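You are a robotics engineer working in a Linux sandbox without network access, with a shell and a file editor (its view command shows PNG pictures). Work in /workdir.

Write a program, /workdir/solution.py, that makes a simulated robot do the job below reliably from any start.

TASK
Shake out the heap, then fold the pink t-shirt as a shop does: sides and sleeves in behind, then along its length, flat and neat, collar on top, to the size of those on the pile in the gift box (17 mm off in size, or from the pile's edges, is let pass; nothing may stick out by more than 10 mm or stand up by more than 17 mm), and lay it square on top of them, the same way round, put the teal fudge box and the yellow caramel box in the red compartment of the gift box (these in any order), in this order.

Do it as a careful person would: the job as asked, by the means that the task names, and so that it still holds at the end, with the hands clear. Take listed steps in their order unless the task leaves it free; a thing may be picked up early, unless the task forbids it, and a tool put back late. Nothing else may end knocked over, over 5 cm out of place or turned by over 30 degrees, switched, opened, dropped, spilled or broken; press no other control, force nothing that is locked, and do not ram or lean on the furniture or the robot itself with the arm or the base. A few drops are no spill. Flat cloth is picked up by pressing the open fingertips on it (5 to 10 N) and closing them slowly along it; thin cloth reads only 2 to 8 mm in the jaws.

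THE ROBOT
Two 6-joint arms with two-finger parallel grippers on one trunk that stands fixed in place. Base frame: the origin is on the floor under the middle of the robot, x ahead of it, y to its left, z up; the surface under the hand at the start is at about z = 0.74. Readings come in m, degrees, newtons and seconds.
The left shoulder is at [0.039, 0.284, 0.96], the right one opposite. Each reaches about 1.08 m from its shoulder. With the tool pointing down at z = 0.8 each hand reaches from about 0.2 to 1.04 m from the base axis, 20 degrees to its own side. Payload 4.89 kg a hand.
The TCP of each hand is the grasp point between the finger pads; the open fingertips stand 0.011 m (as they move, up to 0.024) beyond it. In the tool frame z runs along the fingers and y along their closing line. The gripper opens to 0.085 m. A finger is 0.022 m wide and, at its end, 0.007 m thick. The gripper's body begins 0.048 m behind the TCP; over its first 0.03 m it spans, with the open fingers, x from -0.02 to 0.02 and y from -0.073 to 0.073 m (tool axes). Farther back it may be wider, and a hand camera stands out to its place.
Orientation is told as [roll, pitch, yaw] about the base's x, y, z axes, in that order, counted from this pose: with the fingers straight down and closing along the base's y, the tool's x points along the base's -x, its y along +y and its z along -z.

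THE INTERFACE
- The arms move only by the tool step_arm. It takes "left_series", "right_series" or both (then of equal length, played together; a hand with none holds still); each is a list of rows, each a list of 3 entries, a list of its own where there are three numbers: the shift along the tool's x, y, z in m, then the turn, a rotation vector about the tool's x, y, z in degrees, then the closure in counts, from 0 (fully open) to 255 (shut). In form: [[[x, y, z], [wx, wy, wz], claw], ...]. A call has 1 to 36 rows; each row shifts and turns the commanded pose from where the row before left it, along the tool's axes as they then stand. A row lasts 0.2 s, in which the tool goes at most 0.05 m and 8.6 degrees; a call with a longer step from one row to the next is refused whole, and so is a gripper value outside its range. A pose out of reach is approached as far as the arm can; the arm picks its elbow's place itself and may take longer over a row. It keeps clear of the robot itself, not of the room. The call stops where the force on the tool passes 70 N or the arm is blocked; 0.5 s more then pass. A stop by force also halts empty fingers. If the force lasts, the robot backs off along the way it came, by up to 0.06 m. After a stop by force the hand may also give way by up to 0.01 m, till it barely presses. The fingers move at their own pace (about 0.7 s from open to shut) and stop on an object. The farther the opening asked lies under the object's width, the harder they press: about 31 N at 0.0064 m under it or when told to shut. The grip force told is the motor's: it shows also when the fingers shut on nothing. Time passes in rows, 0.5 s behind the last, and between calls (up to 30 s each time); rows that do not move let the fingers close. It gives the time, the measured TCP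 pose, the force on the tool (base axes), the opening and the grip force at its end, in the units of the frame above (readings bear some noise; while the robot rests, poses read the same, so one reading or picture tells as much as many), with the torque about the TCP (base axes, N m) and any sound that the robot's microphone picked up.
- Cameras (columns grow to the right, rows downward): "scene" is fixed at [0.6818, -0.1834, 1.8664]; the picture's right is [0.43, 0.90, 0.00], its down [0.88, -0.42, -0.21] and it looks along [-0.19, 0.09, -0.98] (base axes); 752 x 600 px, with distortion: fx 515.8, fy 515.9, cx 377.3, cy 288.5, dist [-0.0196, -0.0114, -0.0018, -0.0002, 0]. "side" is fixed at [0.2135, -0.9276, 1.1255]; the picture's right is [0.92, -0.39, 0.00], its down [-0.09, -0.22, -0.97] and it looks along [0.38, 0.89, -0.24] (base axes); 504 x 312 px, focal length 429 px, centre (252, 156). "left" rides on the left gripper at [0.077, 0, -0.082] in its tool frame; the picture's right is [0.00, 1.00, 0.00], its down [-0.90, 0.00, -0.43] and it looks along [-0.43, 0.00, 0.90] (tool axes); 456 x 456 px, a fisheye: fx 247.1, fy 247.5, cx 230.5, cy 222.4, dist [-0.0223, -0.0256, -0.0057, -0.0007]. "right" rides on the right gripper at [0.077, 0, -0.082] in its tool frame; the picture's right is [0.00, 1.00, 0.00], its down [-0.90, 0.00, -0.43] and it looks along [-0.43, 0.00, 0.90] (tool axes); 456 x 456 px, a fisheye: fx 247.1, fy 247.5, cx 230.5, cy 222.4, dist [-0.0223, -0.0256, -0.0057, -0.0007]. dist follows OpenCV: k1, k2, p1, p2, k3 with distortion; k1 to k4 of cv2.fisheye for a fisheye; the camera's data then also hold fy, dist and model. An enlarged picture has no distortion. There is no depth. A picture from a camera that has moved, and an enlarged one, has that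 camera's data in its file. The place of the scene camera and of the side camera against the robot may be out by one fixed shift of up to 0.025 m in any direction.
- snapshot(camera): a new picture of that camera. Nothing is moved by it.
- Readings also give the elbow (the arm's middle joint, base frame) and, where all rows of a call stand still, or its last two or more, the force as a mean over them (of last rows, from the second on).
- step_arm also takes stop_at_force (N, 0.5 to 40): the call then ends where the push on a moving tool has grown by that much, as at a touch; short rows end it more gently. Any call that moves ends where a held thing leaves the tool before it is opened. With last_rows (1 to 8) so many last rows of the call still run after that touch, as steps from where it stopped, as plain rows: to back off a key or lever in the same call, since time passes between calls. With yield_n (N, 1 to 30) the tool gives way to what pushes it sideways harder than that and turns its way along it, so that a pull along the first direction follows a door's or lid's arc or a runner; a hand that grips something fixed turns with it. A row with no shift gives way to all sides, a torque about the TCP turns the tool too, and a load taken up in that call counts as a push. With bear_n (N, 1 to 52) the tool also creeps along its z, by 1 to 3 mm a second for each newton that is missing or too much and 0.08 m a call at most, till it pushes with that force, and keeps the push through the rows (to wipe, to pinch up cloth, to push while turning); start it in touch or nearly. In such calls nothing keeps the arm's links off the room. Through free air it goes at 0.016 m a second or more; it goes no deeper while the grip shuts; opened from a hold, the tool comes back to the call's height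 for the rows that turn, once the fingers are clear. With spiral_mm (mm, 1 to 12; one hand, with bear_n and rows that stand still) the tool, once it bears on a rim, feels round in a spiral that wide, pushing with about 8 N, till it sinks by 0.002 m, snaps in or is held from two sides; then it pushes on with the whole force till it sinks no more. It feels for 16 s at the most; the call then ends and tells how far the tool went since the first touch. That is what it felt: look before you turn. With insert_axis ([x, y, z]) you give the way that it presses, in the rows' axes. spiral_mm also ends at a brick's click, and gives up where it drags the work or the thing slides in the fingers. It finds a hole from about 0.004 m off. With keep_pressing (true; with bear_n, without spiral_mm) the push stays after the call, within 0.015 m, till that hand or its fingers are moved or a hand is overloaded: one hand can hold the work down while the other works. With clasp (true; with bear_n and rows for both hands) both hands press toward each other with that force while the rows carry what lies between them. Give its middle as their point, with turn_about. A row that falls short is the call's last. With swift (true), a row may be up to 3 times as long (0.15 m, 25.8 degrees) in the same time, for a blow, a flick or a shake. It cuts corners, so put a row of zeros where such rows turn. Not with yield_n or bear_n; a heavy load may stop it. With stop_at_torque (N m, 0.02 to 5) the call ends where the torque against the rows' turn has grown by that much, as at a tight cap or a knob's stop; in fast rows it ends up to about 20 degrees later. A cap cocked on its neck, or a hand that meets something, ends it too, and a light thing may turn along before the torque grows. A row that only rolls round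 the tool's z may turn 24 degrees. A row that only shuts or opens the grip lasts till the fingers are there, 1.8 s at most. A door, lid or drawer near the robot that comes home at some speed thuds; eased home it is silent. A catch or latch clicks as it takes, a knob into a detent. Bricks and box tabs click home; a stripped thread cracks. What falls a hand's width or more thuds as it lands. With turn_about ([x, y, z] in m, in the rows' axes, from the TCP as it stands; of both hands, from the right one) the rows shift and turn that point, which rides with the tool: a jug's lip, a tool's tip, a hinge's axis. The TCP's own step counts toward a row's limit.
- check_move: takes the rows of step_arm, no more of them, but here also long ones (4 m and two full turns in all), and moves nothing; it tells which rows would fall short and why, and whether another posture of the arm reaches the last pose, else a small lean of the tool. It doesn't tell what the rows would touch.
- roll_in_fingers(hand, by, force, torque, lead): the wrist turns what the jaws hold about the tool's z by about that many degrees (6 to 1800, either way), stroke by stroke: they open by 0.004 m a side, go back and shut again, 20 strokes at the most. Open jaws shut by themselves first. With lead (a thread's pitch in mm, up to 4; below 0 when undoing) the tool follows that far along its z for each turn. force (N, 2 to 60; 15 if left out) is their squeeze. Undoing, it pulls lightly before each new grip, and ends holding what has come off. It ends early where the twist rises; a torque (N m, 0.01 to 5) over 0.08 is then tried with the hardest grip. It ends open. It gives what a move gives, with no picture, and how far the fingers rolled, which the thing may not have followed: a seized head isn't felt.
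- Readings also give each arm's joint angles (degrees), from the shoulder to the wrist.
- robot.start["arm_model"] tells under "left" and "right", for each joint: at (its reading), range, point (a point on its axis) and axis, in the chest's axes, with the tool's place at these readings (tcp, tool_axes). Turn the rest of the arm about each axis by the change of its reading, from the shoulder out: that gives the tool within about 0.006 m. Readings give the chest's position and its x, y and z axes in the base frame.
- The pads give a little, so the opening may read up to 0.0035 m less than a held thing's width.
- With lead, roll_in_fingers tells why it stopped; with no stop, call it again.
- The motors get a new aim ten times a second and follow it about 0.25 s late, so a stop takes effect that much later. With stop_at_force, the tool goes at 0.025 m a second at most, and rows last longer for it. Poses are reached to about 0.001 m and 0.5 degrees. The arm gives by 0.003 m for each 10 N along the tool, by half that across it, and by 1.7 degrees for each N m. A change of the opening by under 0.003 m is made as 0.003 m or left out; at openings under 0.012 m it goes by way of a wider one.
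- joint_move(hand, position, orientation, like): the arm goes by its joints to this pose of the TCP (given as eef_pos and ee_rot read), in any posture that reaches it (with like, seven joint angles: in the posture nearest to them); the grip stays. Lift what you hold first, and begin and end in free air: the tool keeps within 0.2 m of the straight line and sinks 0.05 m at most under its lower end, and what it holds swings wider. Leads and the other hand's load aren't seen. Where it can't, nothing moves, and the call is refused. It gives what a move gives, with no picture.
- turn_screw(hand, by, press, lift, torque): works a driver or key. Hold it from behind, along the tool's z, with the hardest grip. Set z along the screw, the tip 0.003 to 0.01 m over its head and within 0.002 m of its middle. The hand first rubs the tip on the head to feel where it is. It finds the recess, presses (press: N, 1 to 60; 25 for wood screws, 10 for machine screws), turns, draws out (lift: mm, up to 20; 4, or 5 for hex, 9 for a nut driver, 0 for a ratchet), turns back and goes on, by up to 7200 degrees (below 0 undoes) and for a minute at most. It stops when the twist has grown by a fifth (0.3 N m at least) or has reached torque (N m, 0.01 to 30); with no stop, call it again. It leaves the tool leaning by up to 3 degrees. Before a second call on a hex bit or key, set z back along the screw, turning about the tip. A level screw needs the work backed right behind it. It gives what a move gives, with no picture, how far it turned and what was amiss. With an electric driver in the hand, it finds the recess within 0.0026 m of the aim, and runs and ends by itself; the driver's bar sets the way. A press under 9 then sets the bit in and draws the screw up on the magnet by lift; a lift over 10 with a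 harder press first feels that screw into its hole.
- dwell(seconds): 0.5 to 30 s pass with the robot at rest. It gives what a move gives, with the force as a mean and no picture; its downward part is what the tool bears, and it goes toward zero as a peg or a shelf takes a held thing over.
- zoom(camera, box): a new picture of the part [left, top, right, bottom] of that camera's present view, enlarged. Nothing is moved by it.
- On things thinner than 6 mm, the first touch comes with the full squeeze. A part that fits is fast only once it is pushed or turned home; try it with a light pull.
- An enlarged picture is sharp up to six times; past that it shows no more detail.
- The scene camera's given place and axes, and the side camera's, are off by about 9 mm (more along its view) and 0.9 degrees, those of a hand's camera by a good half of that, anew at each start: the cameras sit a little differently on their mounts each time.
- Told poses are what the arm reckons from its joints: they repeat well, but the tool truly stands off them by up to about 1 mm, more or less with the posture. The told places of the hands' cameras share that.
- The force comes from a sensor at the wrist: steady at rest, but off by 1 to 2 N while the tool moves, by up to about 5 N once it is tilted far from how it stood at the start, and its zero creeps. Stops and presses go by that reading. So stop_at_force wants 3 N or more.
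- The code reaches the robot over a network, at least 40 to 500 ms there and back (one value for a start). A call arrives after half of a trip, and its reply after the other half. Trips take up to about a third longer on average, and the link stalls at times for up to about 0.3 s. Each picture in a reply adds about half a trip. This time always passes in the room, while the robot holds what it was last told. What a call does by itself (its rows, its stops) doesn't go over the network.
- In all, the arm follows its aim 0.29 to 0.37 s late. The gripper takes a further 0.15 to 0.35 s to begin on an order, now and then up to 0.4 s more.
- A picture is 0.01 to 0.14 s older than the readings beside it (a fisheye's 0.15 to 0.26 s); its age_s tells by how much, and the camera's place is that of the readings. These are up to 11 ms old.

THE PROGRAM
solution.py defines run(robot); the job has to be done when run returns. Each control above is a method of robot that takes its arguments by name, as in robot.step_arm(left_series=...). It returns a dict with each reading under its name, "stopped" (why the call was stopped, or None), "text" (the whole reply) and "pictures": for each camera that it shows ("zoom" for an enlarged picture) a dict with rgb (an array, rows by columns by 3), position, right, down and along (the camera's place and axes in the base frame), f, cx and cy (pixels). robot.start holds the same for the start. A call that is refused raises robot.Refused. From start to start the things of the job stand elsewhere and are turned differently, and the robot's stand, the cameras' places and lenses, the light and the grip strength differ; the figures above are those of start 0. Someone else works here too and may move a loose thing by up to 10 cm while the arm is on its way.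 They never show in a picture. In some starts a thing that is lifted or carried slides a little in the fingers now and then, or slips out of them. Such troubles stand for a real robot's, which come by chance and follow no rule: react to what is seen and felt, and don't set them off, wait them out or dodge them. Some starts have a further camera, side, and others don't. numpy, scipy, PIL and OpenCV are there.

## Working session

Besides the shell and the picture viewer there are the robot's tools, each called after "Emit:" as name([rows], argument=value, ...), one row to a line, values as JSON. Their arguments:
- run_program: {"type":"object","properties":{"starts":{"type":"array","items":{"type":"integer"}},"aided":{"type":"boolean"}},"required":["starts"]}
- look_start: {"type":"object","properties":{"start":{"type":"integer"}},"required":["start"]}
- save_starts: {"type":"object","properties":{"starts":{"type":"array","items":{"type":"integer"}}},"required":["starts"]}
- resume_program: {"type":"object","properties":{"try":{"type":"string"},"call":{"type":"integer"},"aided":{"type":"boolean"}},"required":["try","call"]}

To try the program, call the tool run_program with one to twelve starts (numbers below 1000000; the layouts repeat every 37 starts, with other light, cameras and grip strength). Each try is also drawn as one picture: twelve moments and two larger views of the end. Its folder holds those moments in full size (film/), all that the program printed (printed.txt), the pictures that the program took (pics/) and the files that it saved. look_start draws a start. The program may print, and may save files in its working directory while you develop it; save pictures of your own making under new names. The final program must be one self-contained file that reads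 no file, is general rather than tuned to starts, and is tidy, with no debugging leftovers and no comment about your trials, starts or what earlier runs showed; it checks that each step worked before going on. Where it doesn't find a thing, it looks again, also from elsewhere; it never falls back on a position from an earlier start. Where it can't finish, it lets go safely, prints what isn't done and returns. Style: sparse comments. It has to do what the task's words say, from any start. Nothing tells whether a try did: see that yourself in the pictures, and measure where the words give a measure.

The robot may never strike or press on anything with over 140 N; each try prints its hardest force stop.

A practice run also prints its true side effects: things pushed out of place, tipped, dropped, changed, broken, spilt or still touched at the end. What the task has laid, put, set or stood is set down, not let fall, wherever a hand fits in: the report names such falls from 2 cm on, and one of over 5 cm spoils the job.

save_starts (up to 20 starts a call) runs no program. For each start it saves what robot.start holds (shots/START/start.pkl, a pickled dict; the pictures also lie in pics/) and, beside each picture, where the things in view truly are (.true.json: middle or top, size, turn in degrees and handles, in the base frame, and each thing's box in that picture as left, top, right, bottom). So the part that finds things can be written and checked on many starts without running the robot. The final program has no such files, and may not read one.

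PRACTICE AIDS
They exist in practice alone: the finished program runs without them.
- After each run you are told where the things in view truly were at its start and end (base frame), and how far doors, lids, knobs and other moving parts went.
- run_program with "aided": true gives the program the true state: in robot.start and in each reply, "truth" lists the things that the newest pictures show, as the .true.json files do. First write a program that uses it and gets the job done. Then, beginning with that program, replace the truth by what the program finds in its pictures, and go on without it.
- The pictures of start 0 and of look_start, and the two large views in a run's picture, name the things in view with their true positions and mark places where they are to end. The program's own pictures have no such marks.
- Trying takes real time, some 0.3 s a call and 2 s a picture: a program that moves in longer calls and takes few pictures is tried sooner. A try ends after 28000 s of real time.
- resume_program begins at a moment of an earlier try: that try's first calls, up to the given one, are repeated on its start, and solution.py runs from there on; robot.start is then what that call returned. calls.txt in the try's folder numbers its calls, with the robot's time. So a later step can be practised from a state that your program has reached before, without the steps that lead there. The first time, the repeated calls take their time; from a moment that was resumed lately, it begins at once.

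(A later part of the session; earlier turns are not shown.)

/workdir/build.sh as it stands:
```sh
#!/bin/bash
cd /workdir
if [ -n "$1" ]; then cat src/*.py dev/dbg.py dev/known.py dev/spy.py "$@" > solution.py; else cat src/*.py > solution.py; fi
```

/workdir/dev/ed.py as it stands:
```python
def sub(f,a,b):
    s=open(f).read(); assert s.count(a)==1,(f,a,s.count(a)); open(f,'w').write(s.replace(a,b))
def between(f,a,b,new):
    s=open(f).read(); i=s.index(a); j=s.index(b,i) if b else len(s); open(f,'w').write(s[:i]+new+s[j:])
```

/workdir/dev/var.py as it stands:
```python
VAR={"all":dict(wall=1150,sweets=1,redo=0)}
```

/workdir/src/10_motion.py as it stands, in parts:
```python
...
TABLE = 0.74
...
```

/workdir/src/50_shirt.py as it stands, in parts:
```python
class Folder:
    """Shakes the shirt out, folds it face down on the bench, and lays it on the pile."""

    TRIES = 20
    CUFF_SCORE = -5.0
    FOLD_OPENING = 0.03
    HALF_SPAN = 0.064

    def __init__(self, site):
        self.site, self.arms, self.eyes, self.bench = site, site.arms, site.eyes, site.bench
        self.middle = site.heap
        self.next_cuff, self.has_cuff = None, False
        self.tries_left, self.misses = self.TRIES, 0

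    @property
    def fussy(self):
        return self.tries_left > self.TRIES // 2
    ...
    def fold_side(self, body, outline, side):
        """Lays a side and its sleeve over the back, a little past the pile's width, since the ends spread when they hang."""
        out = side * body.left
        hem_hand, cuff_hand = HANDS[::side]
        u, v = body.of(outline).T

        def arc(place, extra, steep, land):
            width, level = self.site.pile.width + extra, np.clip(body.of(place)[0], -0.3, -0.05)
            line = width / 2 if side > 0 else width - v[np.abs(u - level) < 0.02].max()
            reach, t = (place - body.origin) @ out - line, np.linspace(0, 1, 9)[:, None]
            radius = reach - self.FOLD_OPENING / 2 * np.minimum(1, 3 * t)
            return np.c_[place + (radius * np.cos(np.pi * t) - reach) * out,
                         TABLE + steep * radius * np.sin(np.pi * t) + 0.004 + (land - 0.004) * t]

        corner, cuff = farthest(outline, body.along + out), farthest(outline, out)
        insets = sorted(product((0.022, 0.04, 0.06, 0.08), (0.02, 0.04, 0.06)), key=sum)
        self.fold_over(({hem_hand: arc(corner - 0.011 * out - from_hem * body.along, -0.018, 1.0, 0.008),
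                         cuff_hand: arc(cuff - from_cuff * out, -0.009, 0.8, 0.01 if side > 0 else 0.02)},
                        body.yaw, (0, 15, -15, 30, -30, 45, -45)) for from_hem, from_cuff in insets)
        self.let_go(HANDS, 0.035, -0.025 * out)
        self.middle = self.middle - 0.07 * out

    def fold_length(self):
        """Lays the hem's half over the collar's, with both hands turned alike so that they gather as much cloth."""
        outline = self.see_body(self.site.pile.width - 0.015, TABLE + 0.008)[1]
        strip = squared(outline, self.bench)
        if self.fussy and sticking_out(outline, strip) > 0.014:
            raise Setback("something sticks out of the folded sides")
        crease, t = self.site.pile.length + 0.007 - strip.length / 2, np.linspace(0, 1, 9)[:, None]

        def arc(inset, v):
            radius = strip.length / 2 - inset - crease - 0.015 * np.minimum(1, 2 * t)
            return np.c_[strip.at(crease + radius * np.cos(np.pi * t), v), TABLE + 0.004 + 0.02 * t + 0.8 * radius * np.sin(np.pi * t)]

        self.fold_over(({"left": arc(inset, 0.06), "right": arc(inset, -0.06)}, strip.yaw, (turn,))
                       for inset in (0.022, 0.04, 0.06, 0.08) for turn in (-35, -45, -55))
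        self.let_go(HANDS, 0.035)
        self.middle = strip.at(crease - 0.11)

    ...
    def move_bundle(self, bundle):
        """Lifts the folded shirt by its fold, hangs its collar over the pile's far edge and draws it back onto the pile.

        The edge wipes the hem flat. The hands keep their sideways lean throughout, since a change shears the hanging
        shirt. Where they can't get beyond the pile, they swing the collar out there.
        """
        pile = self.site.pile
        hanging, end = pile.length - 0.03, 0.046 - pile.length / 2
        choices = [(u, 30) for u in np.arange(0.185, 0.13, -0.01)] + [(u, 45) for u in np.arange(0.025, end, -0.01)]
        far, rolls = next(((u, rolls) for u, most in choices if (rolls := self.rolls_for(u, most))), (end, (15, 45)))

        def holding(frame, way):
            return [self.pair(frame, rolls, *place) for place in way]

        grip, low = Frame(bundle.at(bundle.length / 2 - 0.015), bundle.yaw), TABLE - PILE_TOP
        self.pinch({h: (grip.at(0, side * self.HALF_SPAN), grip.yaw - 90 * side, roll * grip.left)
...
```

```bash
cd /workdir && python3 - <<'E'
exec(open('dev/ed.py').read())
f='src/50_shirt.py'
sub(f,"0.046 - pile.length / 2","0.038 - pile.length / 2")
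sub(f,"body.along, -0.018, 1.0","body.along, self.HEM_EXTRA, 1.0")
sub(f,"out, -0.009, 0.8","out, -0.005, 0.8")
sub(f,'{"left": arc(inset, 0.06), "right": arc(inset, -0.06)}','{"left": arc(inset, self.HEM_PINCH), "right": arc(inset, -self.HEM_PINCH)}')
sub(f,"self.site.pile.width - 0.015, TABLE","self.site.pile.width - 0.03, TABLE")
sub(f,"    HALF_SPAN = 0.064\n","    HALF_SPAN = 0.064\n    HEM_EXTRA, HEM_PINCH = -0.04, 0.054\n")
E
for p in 0.054 0.046 0.038; do echo "VAR={'all':dict(wall=1150,sweets=1,redo=0,HEM_PINCH=$p)}" > dev/var.py; ./build.sh dev/end.py dev/var.py; python3 dev/dry.py 0 2 4 13 15 2>&1 | cut -c1-220; done
```

```text
0 calls 94 t 198 ["GRIPS (-35,) {'left': (-35, array([10., -7.])), 'right': (145, array([-20.,  14.]))}"] check_pile call 89
2 calls 95 t 202 ["GRIPS (-35,) {'left': (-36, array([ 32., -24.])), 'right': (144, array([-0.,  0.]))}"] check_pile call 90
Shaking the shirt out again: it doesn't lie flat.
Shaking the shirt out again: it doesn't lie flat.
Shaking the shirt out again: it doesn't lie flat.
Shaking the shirt out again: it doesn't lie flat.
Shaking the shirt out again: it doesn't lie flat.
Shaking the shirt out again: it doesn't lie flat.
Shaking the shirt out again: it doesn't lie flat.
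Shaking the shirt out again: it doesn't lie flat.
Shaking the shirt out again: it doesn't lie flat.
Shaking the shirt out again: it doesn't lie flat.
Shaking the shirt out again: it doesn't lie flat.
Shaking the shirt out again: it doesn't lie flat.
Shaking the shirt out again: it doesn't lie flat.
Shaking the shirt out again: it doesn't lie flat.
Shaking the shirt out again: it doesn't lie flat.
Shaking the shirt out again: it doesn't lie flat.
Shaking the shirt out again: it doesn't lie flat.
Shaking the shirt out again: it doesn't lie flat.
Shaking the shirt out again: it doesn't lie flat.
Stopped, as it doesn't lie flat. Not done: folding the shirt and laying it on the pile, packing the teal fudge box, packing the yellow caramel box.
4 calls 1112 t 2390 ["SETBACK Setback it doesn't lie flat", "SETBACK Setback it doesn't lie flat", "SETBACK Setback it doesn't lie flat", "SETBACK Setback it doesn't lie flat", "SETBACK Setback it doesn't lie flat", "SET
13 calls 94 t 198 ["GRIPS (-35,) {'left': (-35, array([10., -7.])), 'right': (145, array([-20.,  14.]))}"] check_pile call 89
15 calls 95 t 205 ["GRIPS (-35,) {'left': (-35, array([ 27., -19.])), 'right': (145, array([10., -7.]))}"] check_pile call 90
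0 calls 94 t 197 ["GRIPS (-35,) {'left': (-35, array([ 33., -23.])), 'right': (-35, array([-20.,  14.]))}"] check_pile call 89
2 calls 95 t 202 ["GRIPS (-35,) {'left': (-36, array([ 32., -24.])), 'right': (144, array([-0.,  0.]))}"] check_pile call 90
Shaking the shirt out again: it doesn't lie flat.
Shaking the shirt out again: it doesn't lie flat.
Shaking the shirt out again: it doesn't lie flat.
Shaking the shirt out again: it doesn't lie flat.
Shaking the shirt out again: it doesn't lie flat.
Shaking the shirt out again: it doesn't lie flat.
Shaking the shirt out again: it doesn't lie flat.
Shaking the shirt out again: it doesn't lie flat.
Shaking the shirt out again: it doesn't lie flat.
Shaking the shirt out again: it doesn't lie flat.
Shaking the shirt out again: it doesn't lie flat.
Shaking the shirt out again: it doesn't lie flat.
Shaking the shirt out again: it doesn't lie flat.
Shaking the shirt out again: it doesn't lie flat.
Shaking the shirt out again: it doesn't lie flat.
Shaking the shirt out again: it doesn't lie flat.
Shaking the shirt out again: it doesn't lie flat.
Shaking the shirt out again: it doesn't lie flat.
Shaking the shirt out again: it doesn't lie flat.
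Stopped, as it doesn't lie flat. Not done: folding the shirt and laying it on the pile, packing the teal fudge box, packing the yellow caramel box.
4 calls 1112 t 2390 ["SETBACK Setback it doesn't lie flat", "SETBACK Setback it doesn't lie flat", "SETBACK Setback it doesn't lie flat", "SETBACK Setback it doesn't lie flat", "SETBACK Setback it doesn't lie flat", "SET
13 calls 94 t 196 ["GRIPS (-35,) {'left': (-35, array([ 20., -14.])), 'right': (-35, array([-33.,  23.]))}"] check_pile call 89
15 calls 95 t 205 ["GRIPS (-35,) {'left': (-35, array([ 33., -23.])), 'right': (145, array([10., -7.]))}"] check_pile call 90
0 calls 94 t 199 ["GRIPS (-35,) {'left': (-35, array([ 20., -14.])), 'right': (-35, array([-20.,  14.]))}"] check_pile call 89
2 calls 95 t 202 ["GRIPS (-45,) {'left': (-46, array([ 28., -29.])), 'right': (134, array([-0.,  0.]))}"] check_pile call 90
Shaking the shirt out again: it doesn't lie flat.
Shaking the shirt out again: it doesn't lie flat.
Shaking the shirt out again: it doesn't lie flat.
Shaking the shirt out again: it doesn't lie flat.
Shaking the shirt out again: it doesn't lie flat.
Shaking the shirt out again: it doesn't lie flat.
Shaking the shirt out again: it doesn't lie flat.
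Shaking the shirt out again: it doesn't lie flat.
Shaking the shirt out again: it doesn't lie flat.
Shaking the shirt out again: it doesn't lie flat.
Shaking the shirt out again: it doesn't lie flat.
Shaking the shirt out again: it doesn't lie flat.
Shaking the shirt out again: it doesn't lie flat.
Shaking the shirt out again: it doesn't lie flat.
Shaking the shirt out again: it doesn't lie flat.
Shaking the shirt out again: it doesn't lie flat.
Shaking the shirt out again: it doesn't lie flat.
Shaking the shirt out again: it doesn't lie flat.
Shaking the shirt out again: it doesn't lie flat.
Stopped, as it doesn't lie flat. Not done: folding the shirt and laying it on the pile, packing the teal fudge box, packing the yellow caramel box.
4 calls 1112 t 2390 ["SETBACK Setback it doesn't lie flat", "SETBACK Setback it doesn't lie flat", "SETBACK Setback it doesn't lie flat", "SETBACK Setback it doesn't lie flat", "SETBACK Setback it doesn't lie flat", "SET
13 calls 94 t 198 ["GRIPS (-35,) {'left': (-35, array([ 20., -14.])), 'right': (-35, array([-20.,  14.]))}"] check_pile call 89
15 calls 95 t 204 ["GRIPS (-55,) {'left': (-55, array([ 23., -33.])), 'right': (125, array([  7., -10.]))}"] check_pile call 90
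```

```bash
cd /workdir && sed -i 's/self.site.pile.width - 0.03, TABLE/self.site.pile.width - 0.025, TABLE/' src/50_shirt.py && echo "B=dict(HEM_EXTRA=-0.06,HEM_PINCH=0.042); VAR={'all':dict(wall=700,sweets=0,redo=0),10:B,15:B,6:B,9:B,13:B,18:B}" > dev/var.py; ./build.sh dev/end.py dev/var.py; python3 dev/dry.py 4 6 2>&1 | tail -3 | cut -c1-200
```

```text
4 calls 94 t 198 ["GRIPS (-35,) {'left': (-35, array([ 20., -14.])), 'right': (145, array([-10.,   7.]))}"] check_pile call 89
6 calls 94 t 200 ["GRIPS (-35,) {'left': (-35, array([ 20., -14.])), 'right': (145, array([-10.,   7.]))}"] check_pile call 89
```

Emit:
run_program(starts=[372,409,337,340,344,349,343,348,339,342,346,351], aided=true)

```text
start 372: the program ran to its end; ended at 198 s after 93 calls; force stops 0; side effects: none; picture: runs/052_start372/film.png
truly, at the start (base frame, m): pink t-shirt middle [0.613, -0.433, 0.772], its own corners (two of the hem, then the upper outer ends) [[0.562, -0.493, 0.741], [0.606, -0.435, 0.741], [0.719, -0.466, 0.741], [0.52, -0.419, 0.741]], the middle of its top edge [0.688, -0.388, 0.745], 21% lying open; teal fudge box middle [0.905, 0.309, 0.76], turned -132.0 degrees; red compartment of the gift box top [0.923, 0.212, 0.752], turned -132.0 degrees; yellow caramel box middle [0.825, 0.22, 0.76], turned -132.0 degrees
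truly, at the end (base frame, m): pink t-shirt middle [1.038, 0.102, 0.806], its own corners (two of the hem, then the upper outer ends) [[1.158, 0.089, 0.803], [1.061, -0.028, 0.797], [1.05, 0.067, 0.802], [1.121, 0.104, 0.806]], the middle of its top edge [1.107, 0.022, 0.796], 28% lying open; teal fudge box middle [0.905, 0.309, 0.76], turned -132.0 degrees; red compartment of the gift box top [0.923, 0.212, 0.752], turned -132.0 degrees; yellow caramel box middle [0.825, 0.22, 0.76], turned -132.0 degrees; folded white t-shirt middle [1.044, 0.103, 0.783], turned -131.0 degrees; present board middle [1.001, 0.143, 0.744], turned -132.0 degrees; brown gift box middle [1.025, 0.122, 0.762], turned -132.0 degrees; folded red t-shirt middle [1.053, 0.099, 0.762], turned -132.0 degrees
Shaking the shirt out again: it isn't folded to size.

start 409: the program ran to its end; ended at 215 s after 93 calls; force stops 0; side effects: none; picture: runs/052_start409/film.png
truly, at the start (base frame, m): pink t-shirt middle [0.613, -0.433, 0.772], its own corners (two of the hem, then the upper outer ends) [[0.562, -0.493, 0.741], [0.606, -0.435, 0.741], [0.719, -0.466, 0.741], [0.52, -0.419, 0.741]], the middle of its top edge [0.688, -0.388, 0.745], 21% lying open; teal fudge box middle [0.905, 0.309, 0.76], turned -132.0 degrees; red compartment of the gift box top [0.923, 0.212, 0.752], turned -132.0 degrees; yellow caramel box middle [0.825, 0.22, 0.76], turned -132.0 degrees
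truly, at the end (base frame, m): pink t-shirt middle [1.046, 0.107, 0.805], its own corners (two of the hem, then the upper outer ends) [[1.192, 0.111, 0.798], [1.081, -0.022, 0.808], [1.064, 0.058, 0.804], [1.088, 0.068, 0.814]], the middle of its top edge [1.126, 0.045, 0.799], 28% lying open; teal fudge box middle [0.905, 0.308, 0.76], turned -131.0 degrees; red compartment of the gift box top [0.923, 0.212, 0.752], turned -132.0 degrees; yellow caramel box middle [0.825, 0.22, 0.76], turned -132.0 degrees; folded white t-shirt middle [1.044, 0.103, 0.783], turned -131.0 degrees; present board middle [1.001, 0.143, 0.744], turned -132.0 degrees; brown gift box middle [1.025, 0.122, 0.762], turned -132.0 degrees; folded red t-shirt middle [1.053, 0.099, 0.762], turned -132.0 degrees
Shaking the shirt out again: it isn't folded neatly.

start 337: the program ran to its end; ended at 205 s after 95 calls; force stops 0; side effects: none; picture: runs/052_start337/film.png
truly, at the start (base frame, m): pink t-shirt middle [0.765, -0.458, 0.772], its own corners (two of the hem, then the upper outer ends) [[0.77, -0.537, 0.741], [0.761, -0.465, 0.741], [0.863, -0.407, 0.741], [0.689, -0.514, 0.741]], the middle of its top edge [0.786, -0.374, 0.745], 21% lying open; teal fudge box middle [0.378, 0.185, 0.76], turned -92.0 degrees; red compartment of the gift box top [0.454, 0.121, 0.752], turned -92.0 degrees; yellow caramel box middle [0.366, 0.088, 0.76], turned 36.0 degrees; folded white t-shirt middle [0.617, 0.113, 0.783], turned -92.0 degrees; folded red t-shirt middle [0.623, 0.111, 0.762], turned -93.0 degrees; brown gift box middle [0.59, 0.116, 0.762], turned -92.0 degrees; present board middle [0.557, 0.117, 0.744], turned -92.0 degrees
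truly, at the end (base frame, m): pink t-shirt middle [0.613, 0.11, 0.805], its own corners (two of the hem, then the upper outer ends) [[0.732, 0.148, 0.797], [0.724, 0.048, 0.8], [0.657, 0.112, 0.8], [0.634, 0.05, 0.806]], the middle of its top edge [0.712, 0.091, 0.8], 26% lying open; teal fudge box middle [0.378, 0.185, 0.76], turned -92.0 degrees; red compartment of the gift box top [0.454, 0.121, 0.752], turned -92.0 degrees; yellow caramel box middle [0.366, 0.088, 0.76], turned 36.0 degrees; red checked napkin middle [0.743, 0.613, 0.76], its own corners [[0.638, 0.637, 0.741], [0.693, 0.562, 0.741], [0.704, 0.534, 0.741], [0.854, 0.683, 0.741]], 26% lying open

start 340: the program ran to its end; ended at 189 s after 80 calls; force stops 0; side effects: none; picture: runs/052_start340/film.png
truly, at the start (base frame, m): pink t-shirt middle [0.742, -0.312, 0.772], its own corners (two of the hem, then the upper outer ends) [[0.726, -0.389, 0.741], [0.737, -0.317, 0.741], [0.85, -0.29, 0.741], [0.653, -0.345, 0.741]], the middle of its top edge [0.785, -0.237, 0.745], 21% lying open; teal fudge box middle [0.383, 0.39, 0.76], turned -93.0 degrees; red compartment of the gift box top [0.459, 0.327, 0.752], turned -93.0 degrees; yellow caramel box middle [0.378, 0.27, 0.76], turned -93.0 degrees; folded white t-shirt middle [0.622, 0.318, 0.783], turned -92.0 degrees; brown gift box middle [0.595, 0.321, 0.762], turned -93.0 degrees; folded red t-shirt middle [0.628, 0.317, 0.762], turned -93.0 degrees; present board middle [0.562, 0.322, 0.744], turned -93.0 degrees
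truly, at the end (base frame, m): pink t-shirt middle [0.588, -0.096, 0.751], its own corners (two of the hem, then the upper outer ends) [[0.807, -0.08, 0.757], [0.798, -0.073, 0.759], [0.5, -0.121, 0.769], [0.476, -0.096, 0.764]], the middle of its top edge [0.395, -0.109, 0.742], 42% lying open; teal fudge box middle [0.383, 0.39, 0.76], turned -93.0 degrees; red compartment of the gift box top [0.459, 0.327, 0.752], turned -93.0 degrees; yellow caramel box middle [0.378, 0.27, 0.76], turned -93.0 degrees; folded white t-shirt middle [0.622, 0.318, 0.783], turned -92.0 degrees; brown gift box middle [0.595, 0.321, 0.762], turned -93.0 degrees; present board middle [0.562, 0.322, 0.744], turned -93.0 degrees; folded red t-shirt middle [0.628, 0.317, 0.762], turned -93.0 degrees
Shaking the shirt out again: it doesn't lie flat.

start 344: the program ran to its end; ended at 208 s after 92 calls; force stops 0; side effects: none; picture: runs/052_start344/film.png
truly, at the start (base frame, m): pink t-shirt middle [0.659, -0.303, 0.772], its own corners (two of the hem, then the upper outer ends) [[0.642, -0.38, 0.741], [0.654, -0.308, 0.741], [0.767, -0.282, 0.741], [0.57, -0.334, 0.741]], the middle of its top edge [0.704, -0.228, 0.745], 21% lying open; teal fudge box middle [0.317, 0.307, 0.76], turned -86.0 degrees; red compartment of the gift box top [0.399, 0.253, 0.752], turned -86.0 degrees; yellow caramel box middle [0.325, 0.188, 0.76], turned -86.0 degrees; folded white t-shirt middle [0.562, 0.262, 0.783], turned -86.0 degrees; folded red t-shirt middle [0.57, 0.266, 0.762], turned -87.0 degrees; brown gift box middle [0.535, 0.262, 0.762], turned -86.0 degrees; present board middle [0.502, 0.26, 0.744], turned -86.0 degrees
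truly, at the end (base frame, m): pink t-shirt middle [0.552, 0.266, 0.805], its own corners (two of the hem, then the upper outer ends) [[0.646, 0.356, 0.798], [0.652, 0.22, 0.802], [0.558, 0.298, 0.805], [0.587, 0.226, 0.814]], the middle of its top edge [0.673, 0.273, 0.795], 30% lying open; teal fudge box middle [0.317, 0.307, 0.76], turned -86.0 degrees; red compartment of the gift box top [0.399, 0.253, 0.752], turned -86.0 degrees; yellow caramel box middle [0.325, 0.188, 0.76], turned -86.0 degrees; folded white t-shirt middle [0.562, 0.262, 0.783], turned -86.0 degrees; folded red t-shirt middle [0.57, 0.266, 0.762], turned -87.0 degrees; brown gift box middle [0.535, 0.262, 0.762], turned -86.0 degrees; present board middle [0.502, 0.26, 0.744], turned -86.0 degrees
Shaking the shirt out again: it isn't folded to size.

start 349: the program ran to its end; ended at 212 s after 95 calls; force stops 0; side effects: none; picture: runs/052_start349/film.png
truly, at the start (base frame, m): pink t-shirt middle [0.731, -0.448, 0.772], its own corners (two of the hem, then the upper outer ends) [[0.705, -0.524, 0.741], [0.725, -0.453, 0.741], [0.841, -0.44, 0.741], [0.639, -0.47, 0.741]], the middle of its top edge [0.783, -0.379, 0.745], 21% lying open; teal fudge box middle [0.313, 0.26, 0.76], turned 109.0 degrees; red compartment of the gift box top [0.401, 0.18, 0.752], turned -90.0 degrees; yellow caramel box middle [0.323, 0.12, 0.76], turned -90.0 degrees; folded white t-shirt middle [0.565, 0.179, 0.783], turned -90.0 degrees; folded red t-shirt middle [0.571, 0.179, 0.762], turned -90.0 degrees; brown gift box middle [0.537, 0.18, 0.762], turned -90.0 degrees; present board middle [0.505, 0.18, 0.744], turned -90.0 degrees
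truly, at the end (base frame, m): pink t-shirt middle [0.554, 0.184, 0.806], its own corners (two of the hem, then the upper outer ends) [[0.646, 0.21, 0.801], [0.663, 0.149, 0.798], [0.564, 0.14, 0.804], [0.614, 0.208, 0.813]], the middle of its top edge [0.663, 0.178, 0.795], 25% lying open; teal fudge box middle [0.313, 0.26, 0.76], turned 109.0 degrees; red compartment of the gift box top [0.401, 0.18, 0.752], turned -90.0 degrees; yellow caramel box middle [0.323, 0.12, 0.76], turned -90.0 degrees; red checked napkin middle [0.693, 0.613, 0.76], its own corners [[0.588, 0.637, 0.741], [0.643, 0.562, 0.741], [0.654, 0.534, 0.741], [0.804, 0.683, 0.741]], 26% lying open

start 343: the program ran to its end; ended at 253 s after 106 calls; force stops 0; side effects: none; picture: runs/052_start343/film.png
truly, at the start (base frame, m): pink t-shirt middle [0.557, -0.312, 0.772], its own corners (two of the hem, then the upper outer ends) [[0.517, -0.381, 0.741], [0.55, -0.316, 0.741], [0.666, -0.326, 0.741], [0.462, -0.315, 0.741]], the middle of its top edge [0.622, -0.255, 0.745], 21% lying open; teal fudge box middle [0.841, 0.407, 0.76], turned 8.0 degrees; red compartment of the gift box top [0.848, 0.286, 0.752], turned -132.0 degrees; yellow caramel box middle [0.749, 0.293, 0.76], turned -132.0 degrees; present board middle [0.925, 0.217, 0.744], turned -132.0 degrees; brown gift box middle [0.949, 0.195, 0.762], turned -132.0 degrees; folded white t-shirt middle [0.969, 0.176, 0.783], turned -131.0 degrees
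truly, at the end (base frame, m): pink t-shirt middle [0.968, 0.181, 0.805], its own corners (two of the hem, then the upper outer ends) [[1.086, 0.151, 0.803], [0.976, 0.053, 0.806], [0.944, 0.112, 0.804], [1.025, 0.158, 0.799]], the middle of its top edge [1.051, 0.115, 0.795], 27% lying open; teal fudge box middle [0.841, 0.407, 0.76], turned 8.0 degrees; red compartment of the gift box top [0.848, 0.286, 0.752], turned -132.0 degrees; yellow caramel box middle [0.749, 0.293, 0.76], turned -132.0 degrees; folded white t-shirt middle [0.969, 0.176, 0.783], turned -131.0 degrees; brown gift box middle [0.949, 0.195, 0.762], turned -132.0 degrees; folded red t-shirt middle [0.977, 0.172, 0.762], turned -132.0 degrees; present board middle [0.925, 0.217, 0.744], turned -132.0 degrees
Shaking the shirt out again: it isn't folded neatly.

start 348: the program ran to its end; ended at 190 s after 91 calls; force stops 0; side effects: none; picture: runs/052_start348/film.png
truly, at the start (base frame, m): pink t-shirt middle [0.993, -0.367, 0.772], its own corners (two of the hem, then the upper outer ends) [[0.976, -0.445, 0.741], [0.988, -0.373, 0.741], [1.101, -0.346, 0.741], [0.904, -0.399, 0.741]], the middle of its top edge [1.038, -0.293, 0.745], 21% lying open; teal fudge box middle [0.626, 0.322, 0.76], turned -94.0 degrees; red compartment of the gift box top [0.7, 0.257, 0.752], turned -94.0 degrees; yellow caramel box middle [0.618, 0.202, 0.76], turned -94.0 degrees; present board middle [0.804, 0.251, 0.744], turned -94.0 degrees; folded white t-shirt middle [0.863, 0.246, 0.783], turned -93.0 degrees; brown gift box middle [0.836, 0.249, 0.762], turned -94.0 degrees; folded red t-shirt middle [0.869, 0.243, 0.762], turned -94.0 degrees
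truly, at the end (base frame, m): pink t-shirt middle [0.79, -0.143, 0.744], its own corners (two of the hem, then the upper outer ends) [[1.001, -0.305, 0.742], [1.017, 0.002, 0.753], [0.687, 0.1, 0.749], [0.675, -0.341, 0.741]], the middle of its top edge [0.587, -0.139, 0.742], 97% lying open; teal fudge box middle [0.626, 0.322, 0.76], turned -94.0 degrees; red compartment of the gift box top [0.7, 0.257, 0.752], turned -94.0 degrees; yellow caramel box middle [0.618, 0.202, 0.76], turned -94.0 degrees; folded white t-shirt middle [0.863, 0.246, 0.783], turned -93.0 degrees; brown gift box middle [0.836, 0.249, 0.762], turned -94.0 degrees; present board middle [0.804, 0.251, 0.744], turned -94.0 degrees; folded red t-shirt middle [0.869, 0.243, 0.762], turned -94.0 degrees
Shaking the shirt out again: the shirt slipped.
Shaking the shirt out again: it lies face up.

start 339: the program ran to its end; ended at 239 s after 108 calls; force stops 0; side effects: none; picture: runs/052_start339/film.png
truly, at the start (base frame, m): pink t-shirt middle [0.787, -0.467, 0.772], its own corners (two of the hem, then the upper outer ends) [[0.776, -0.546, 0.741], [0.782, -0.473, 0.741], [0.893, -0.437, 0.741], [0.701, -0.506, 0.741]], the middle of its top edge [0.825, -0.389, 0.745], 20% lying open; teal fudge box middle [0.423, 0.257, 0.76], turned -87.0 degrees; red compartment of the gift box top [0.505, 0.201, 0.752], turned -87.0 degrees; yellow caramel box middle [0.429, 0.137, 0.76], turned -87.0 degrees; folded white t-shirt middle [0.668, 0.208, 0.783], turned -87.0 degrees; brown gift box middle [0.64, 0.208, 0.762], turned -87.0 degrees; present board middle [0.608, 0.206, 0.744], turned -87.0 degrees; folded red t-shirt middle [0.676, 0.211, 0.762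], turned -87.0 degrees
truly, at the end (base frame, m): pink t-shirt middle [0.661, 0.212, 0.805], its own corners (two of the hem, then the upper outer ends) [[0.774, 0.281, 0.805], [0.765, 0.185, 0.801], [0.684, 0.264, 0.803], [0.663, 0.181, 0.806]], the middle of its top edge [0.765, 0.233, 0.801], 26% lying open; teal fudge box middle [0.423, 0.257, 0.76], turned -87.0 degrees; red compartment of the gift box top [0.505, 0.201, 0.752], turned -87.0 degrees; yellow caramel box middle [0.429, 0.137, 0.76], turned -87.0 degrees

start 342: the program ran to its end; ended at 210 s after 95 calls; force stops 0; side effects: none; picture: runs/052_start342/film.png
truly, at the start (base frame, m): pink t-shirt middle [0.735, -0.347, 0.772], its own corners (two of the hem, then the upper outer ends) [[0.708, -0.422, 0.741], [0.729, -0.352, 0.741], [0.845, -0.339, 0.741], [0.642, -0.368, 0.741]], the middle of its top edge [0.788, -0.278, 0.745], 21% lying open; teal fudge box middle [0.382, 0.319, 0.76], turned -93.0 degrees; red compartment of the gift box top [0.457, 0.255, 0.752], turned -93.0 degrees; yellow caramel box middle [0.364, 0.178, 0.76], turned 16.0 degrees; folded white t-shirt middle [0.62, 0.245, 0.783], turned -93.0 degrees; brown gift box middle [0.593, 0.247, 0.762], turned -93.0 degrees; folded red t-shirt middle [0.626, 0.243, 0.762], turned -93.0 degrees; present board middle [0.561, 0.249, 0.744], turned -93.0 degrees
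truly, at the end (base frame, m): pink t-shirt middle [0.619, 0.248, 0.805], its own corners (two of the hem, then the upper outer ends) [[0.726, 0.31, 0.8], [0.707, 0.216, 0.798], [0.642, 0.285, 0.806], [0.657, 0.199, 0.809]], the middle of its top edge [0.735, 0.242, 0.795], 27% lying open; teal fudge box middle [0.382, 0.319, 0.76], turned -93.0 degrees; red compartment of the gift box top [0.457, 0.255, 0.752], turned -93.0 degrees; yellow caramel box middle [0.364, 0.178, 0.76], turned 16.0 degrees; folded white t-shirt middle [0.62, 0.245, 0.783], turned -93.0 degrees; present board middle [0.561, 0.249, 0.744], turned -93.0 degrees; brown gift box middle [0.593, 0.247, 0.762], turned -93.0 degrees; folded red t-shirt middle [0.626, 0.243, 0.762], turned -93.0 degrees

start 346: the program ran to its end; ended at 195 s after 92 calls; force stops 0; side effects: none; picture: runs/052_start346/film.png
truly, at the start (base frame, m): pink t-shirt middle [0.648, -0.369, 0.772], its own corners (two of the hem, then the upper outer ends) [[0.657, -0.448, 0.741], [0.644, -0.376, 0.741], [0.743, -0.314, 0.741], [0.574, -0.429, 0.741]], the middle of its top edge [0.665, -0.284, 0.745], 20% lying open; teal fudge box middle [0.289, 0.261, 0.76], turned 96.0 degrees; red compartment of the gift box top [0.359, 0.208, 0.752], turned -99.0 degrees; yellow caramel box middle [0.267, 0.14, 0.76], turned -80.0 degrees; folded white t-shirt middle [0.52, 0.182, 0.783], turned -98.0 degrees; folded red t-shirt middle [0.526, 0.175, 0.762], turned -99.0 degrees; brown gift box middle [0.494, 0.187, 0.762], turned -99.0 degrees; present board middle [0.462, 0.192, 0.744], turned -99.0 degrees
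truly, at the end (base frame, m): pink t-shirt middle [0.51, 0.18, 0.806], its own corners (two of the hem, then the upper outer ends) [[0.623, 0.236, 0.801], [0.587, 0.112, 0.8], [0.51, 0.17, 0.802], [0.513, 0.161, 0.816]], the middle of its top edge [0.619, 0.143, 0.795], 27% lying open; teal fudge box middle [0.289, 0.261, 0.76], turned 96.0 degrees; red compartment of the gift box top [0.359, 0.208, 0.752], turned -99.0 degrees; yellow caramel box middle [0.267, 0.14, 0.76], turned -80.0 degrees; folded white t-shirt middle [0.52, 0.182, 0.783], turned -98.0 degrees; folded red t-shirt middle [0.526, 0.175, 0.762], turned -99.0 degrees; brown gift box middle [0.494, 0.187, 0.762], turned -99.0 degrees; present board middle [0.462, 0.192, 0.744], turned -99.0 degrees
Shaking the shirt out again: it isn't folded neatly.

start 351: the program ran to its end; ended at 236 s after 108 calls; force stops 0; side effects: none; picture: runs/052_start351/film.png
truly, at the start (base frame, m): pink t-shirt middle [0.756, -0.368, 0.772], its own corners (two of the hem, then the upper outer ends) [[0.774, -0.445, 0.741], [0.754, -0.375, 0.741], [0.845, -0.302, 0.741], [0.69, -0.435, 0.741]], the middle of its top edge [0.764, -0.281, 0.745], 20% lying open; teal fudge box middle [0.376, 0.347, 0.76], turned -94.0 degrees; red compartment of the gift box top [0.45, 0.282, 0.752], turned -94.0 degrees; yellow caramel box middle [0.367, 0.228, 0.76], turned -94.0 degrees; folded white t-shirt middle [0.612, 0.269, 0.783], turned -94.0 degrees; folded red t-shirt middle [0.618, 0.266, 0.762], turned -95.0 degrees; brown gift box middle [0.585, 0.272, 0.762], turned -94.0 degrees; present board middle [0.553, 0.274, 0.744], turned -94.0 degrees
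truly, at the end (base frame, m): pink t-shirt middle [0.605, 0.276, 0.805], its own corners (two of the hem, then the upper outer ends) [[0.722, 0.315, 0.803], [0.728, 0.245, 0.801], [0.66, 0.284, 0.799], [0.605, 0.304, 0.805]], the middle of its top edge [0.702, 0.267, 0.801], 25% lying open; teal fudge box middle [0.376, 0.347, 0.76], turned -94.0 degrees; red compartment of the gift box top [0.45, 0.282, 0.752], turned -94.0 degrees; yellow caramel box middle [0.367, 0.228, 0.76], turned -94.0 degrees; folded white t-shirt middle [0.612, 0.269, 0.783], turned -94.0 degrees; present board middle [0.553, 0.274, 0.744], turned -94.0 degrees; brown gift box middle [0.585, 0.272, 0.762], turned -94.0 degrees; folded red t-shirt middle [0.618, 0.266, 0.762], turned -95.0 degrees
```

```bash
cd /workdir; grep -E "^(RESULT  |TOP|SETB|  gap)" runs/052_start*/log.txt | sed 's/runs.052_start//; s/.log.txt:/ /; s/ cam .*//' | tr -d '[],' | cut -c1-170; python3 dev/bund.py 052; python3 dev/prof.py 052
```

```text
337 TOP 0.824 true 0.822
337 RESULT  top 0.822 corners -105 -71 97 -94 97 99 -97 81 z 18 3 0 7 hem 114 39 109 -61 neck  96. -19.
339 TOP 0.821 true 0.825
339 RESULT  top 0.825 corners -103 79 -93 -81 92 -85 93 105 z 6 16 3 -4 hem 111 67 97 -28 neck 99. 20.
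340 SETBACK Setback it doesn't lie flat
342 TOP 0.83 true 0.826
342 RESULT  top 0.826 corners -102 -76 113 -75 103 90 -97 82 z 7 6 13 10 hem 102 70 88 -24 neck 115.   3.
343 TOP 0.824 true 0.825
343 RESULT  top 0.825 corners -102 85 -104 -78 83 -101 90 106 z 18 10 2 -2 hem 105 58 86 -88 neck 102.   8.
343 SETBACK Setback it isn't folded neatly
344 TOP 0.826 true 0.827
344 RESULT  top 0.827 corners -100 90 -107 -88 100 -83 114 72 z 16 11 9 3 hem 90 88 87 -48 neck 111.   3.
344 SETBACK Setback it isn't folded to size
346 TOP 0.829 true 0.829
346 RESULT  top 0.829 corners -106 -79 116 -76 84 96 -101 83 z 4 1 8 12 hem 94 68 76 -60 neck 103. -25.
346 SETBACK Setback it isn't folded neatly
348 SETBACK Missed its cuff was out of reach
348 SETBACK Setback the shirt slipped
348 SETBACK Missed the fingers closed on nothing
348 SETBACK Setback it lies face up
349 TOP 0.811 true 0.824
349 RESULT  top 0.824 corners -112 81 -103 -76 98 -80 94 87 z 10 10 9 16 hem 82 31 99 -30 neck 99. -1.
351 TOP 0.829 true 0.829
351 RESULT  top 0.829 corners -105 78 -98 -75 107 -71 92 103 z 7 10 8 0 hem 107 54 117 -16 neck 90.  4.
372 TOP 0.824 true 0.826
372 RESULT  top 0.826 corners -98 79 -107 -75 87 -108 90 95 z 11 14 3 0 hem 95 64 99 -88 neck 101. -20.
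372 SETBACK Setback it isn't folded to size
409 TOP 0.825 true 0.826
409 RESULT  top 0.826 corners -104 77 -100 -71 94 -108 98 118 z 11 16 5 -8 hem 106 103 110 -70 neck 100.  10.
409 SETBACK Setback it isn't folded neatly
337 145 151 156 160 160 161 164 | 159 164 175 186 194 195 [-1. -2.  3.  5.]
339 143 147 152 157 159 164 166 | 167 169 174 184 182 184 [-1. -2.  6. -9.]
342 152 155 160 162 162 166 169 | 168 169 171 178 183 183 [ 6. -2.  5. -9.]
343 155 159 164 164 163 167 172 | 173 172 183 194 204 207 [ 5. -2. 12.  7.]
344 160 162 166 169 171 174 172 | 181 182 193 199 197 196 [ 4.  4. 12. -2.]
346 161 160 158 161 162 165 165 | 168 171 179 193 198 186 [-4.  2.  1.  9.]
349 132 143 148 160 161 167 169 | 158 162 169 178 178 177 [-4.  0.  0. -9.]
351 149 152 158 159 156 159 160 | 161 162 172 177 180 177 [  1.  -2.   5. -12.]
372 135 137 150 146 156 165 164 | 165 175 193 197 200 202 [-0. -0.  1. 12.]
409 143 145 149 151 150 156 163 | 157 165 186 203 209 215 [ 4. -4. 14. 13.]
[145. 148. 153. 156. 159. 165. 168.] [166. 169. 179. 189. 193. 192.]
```

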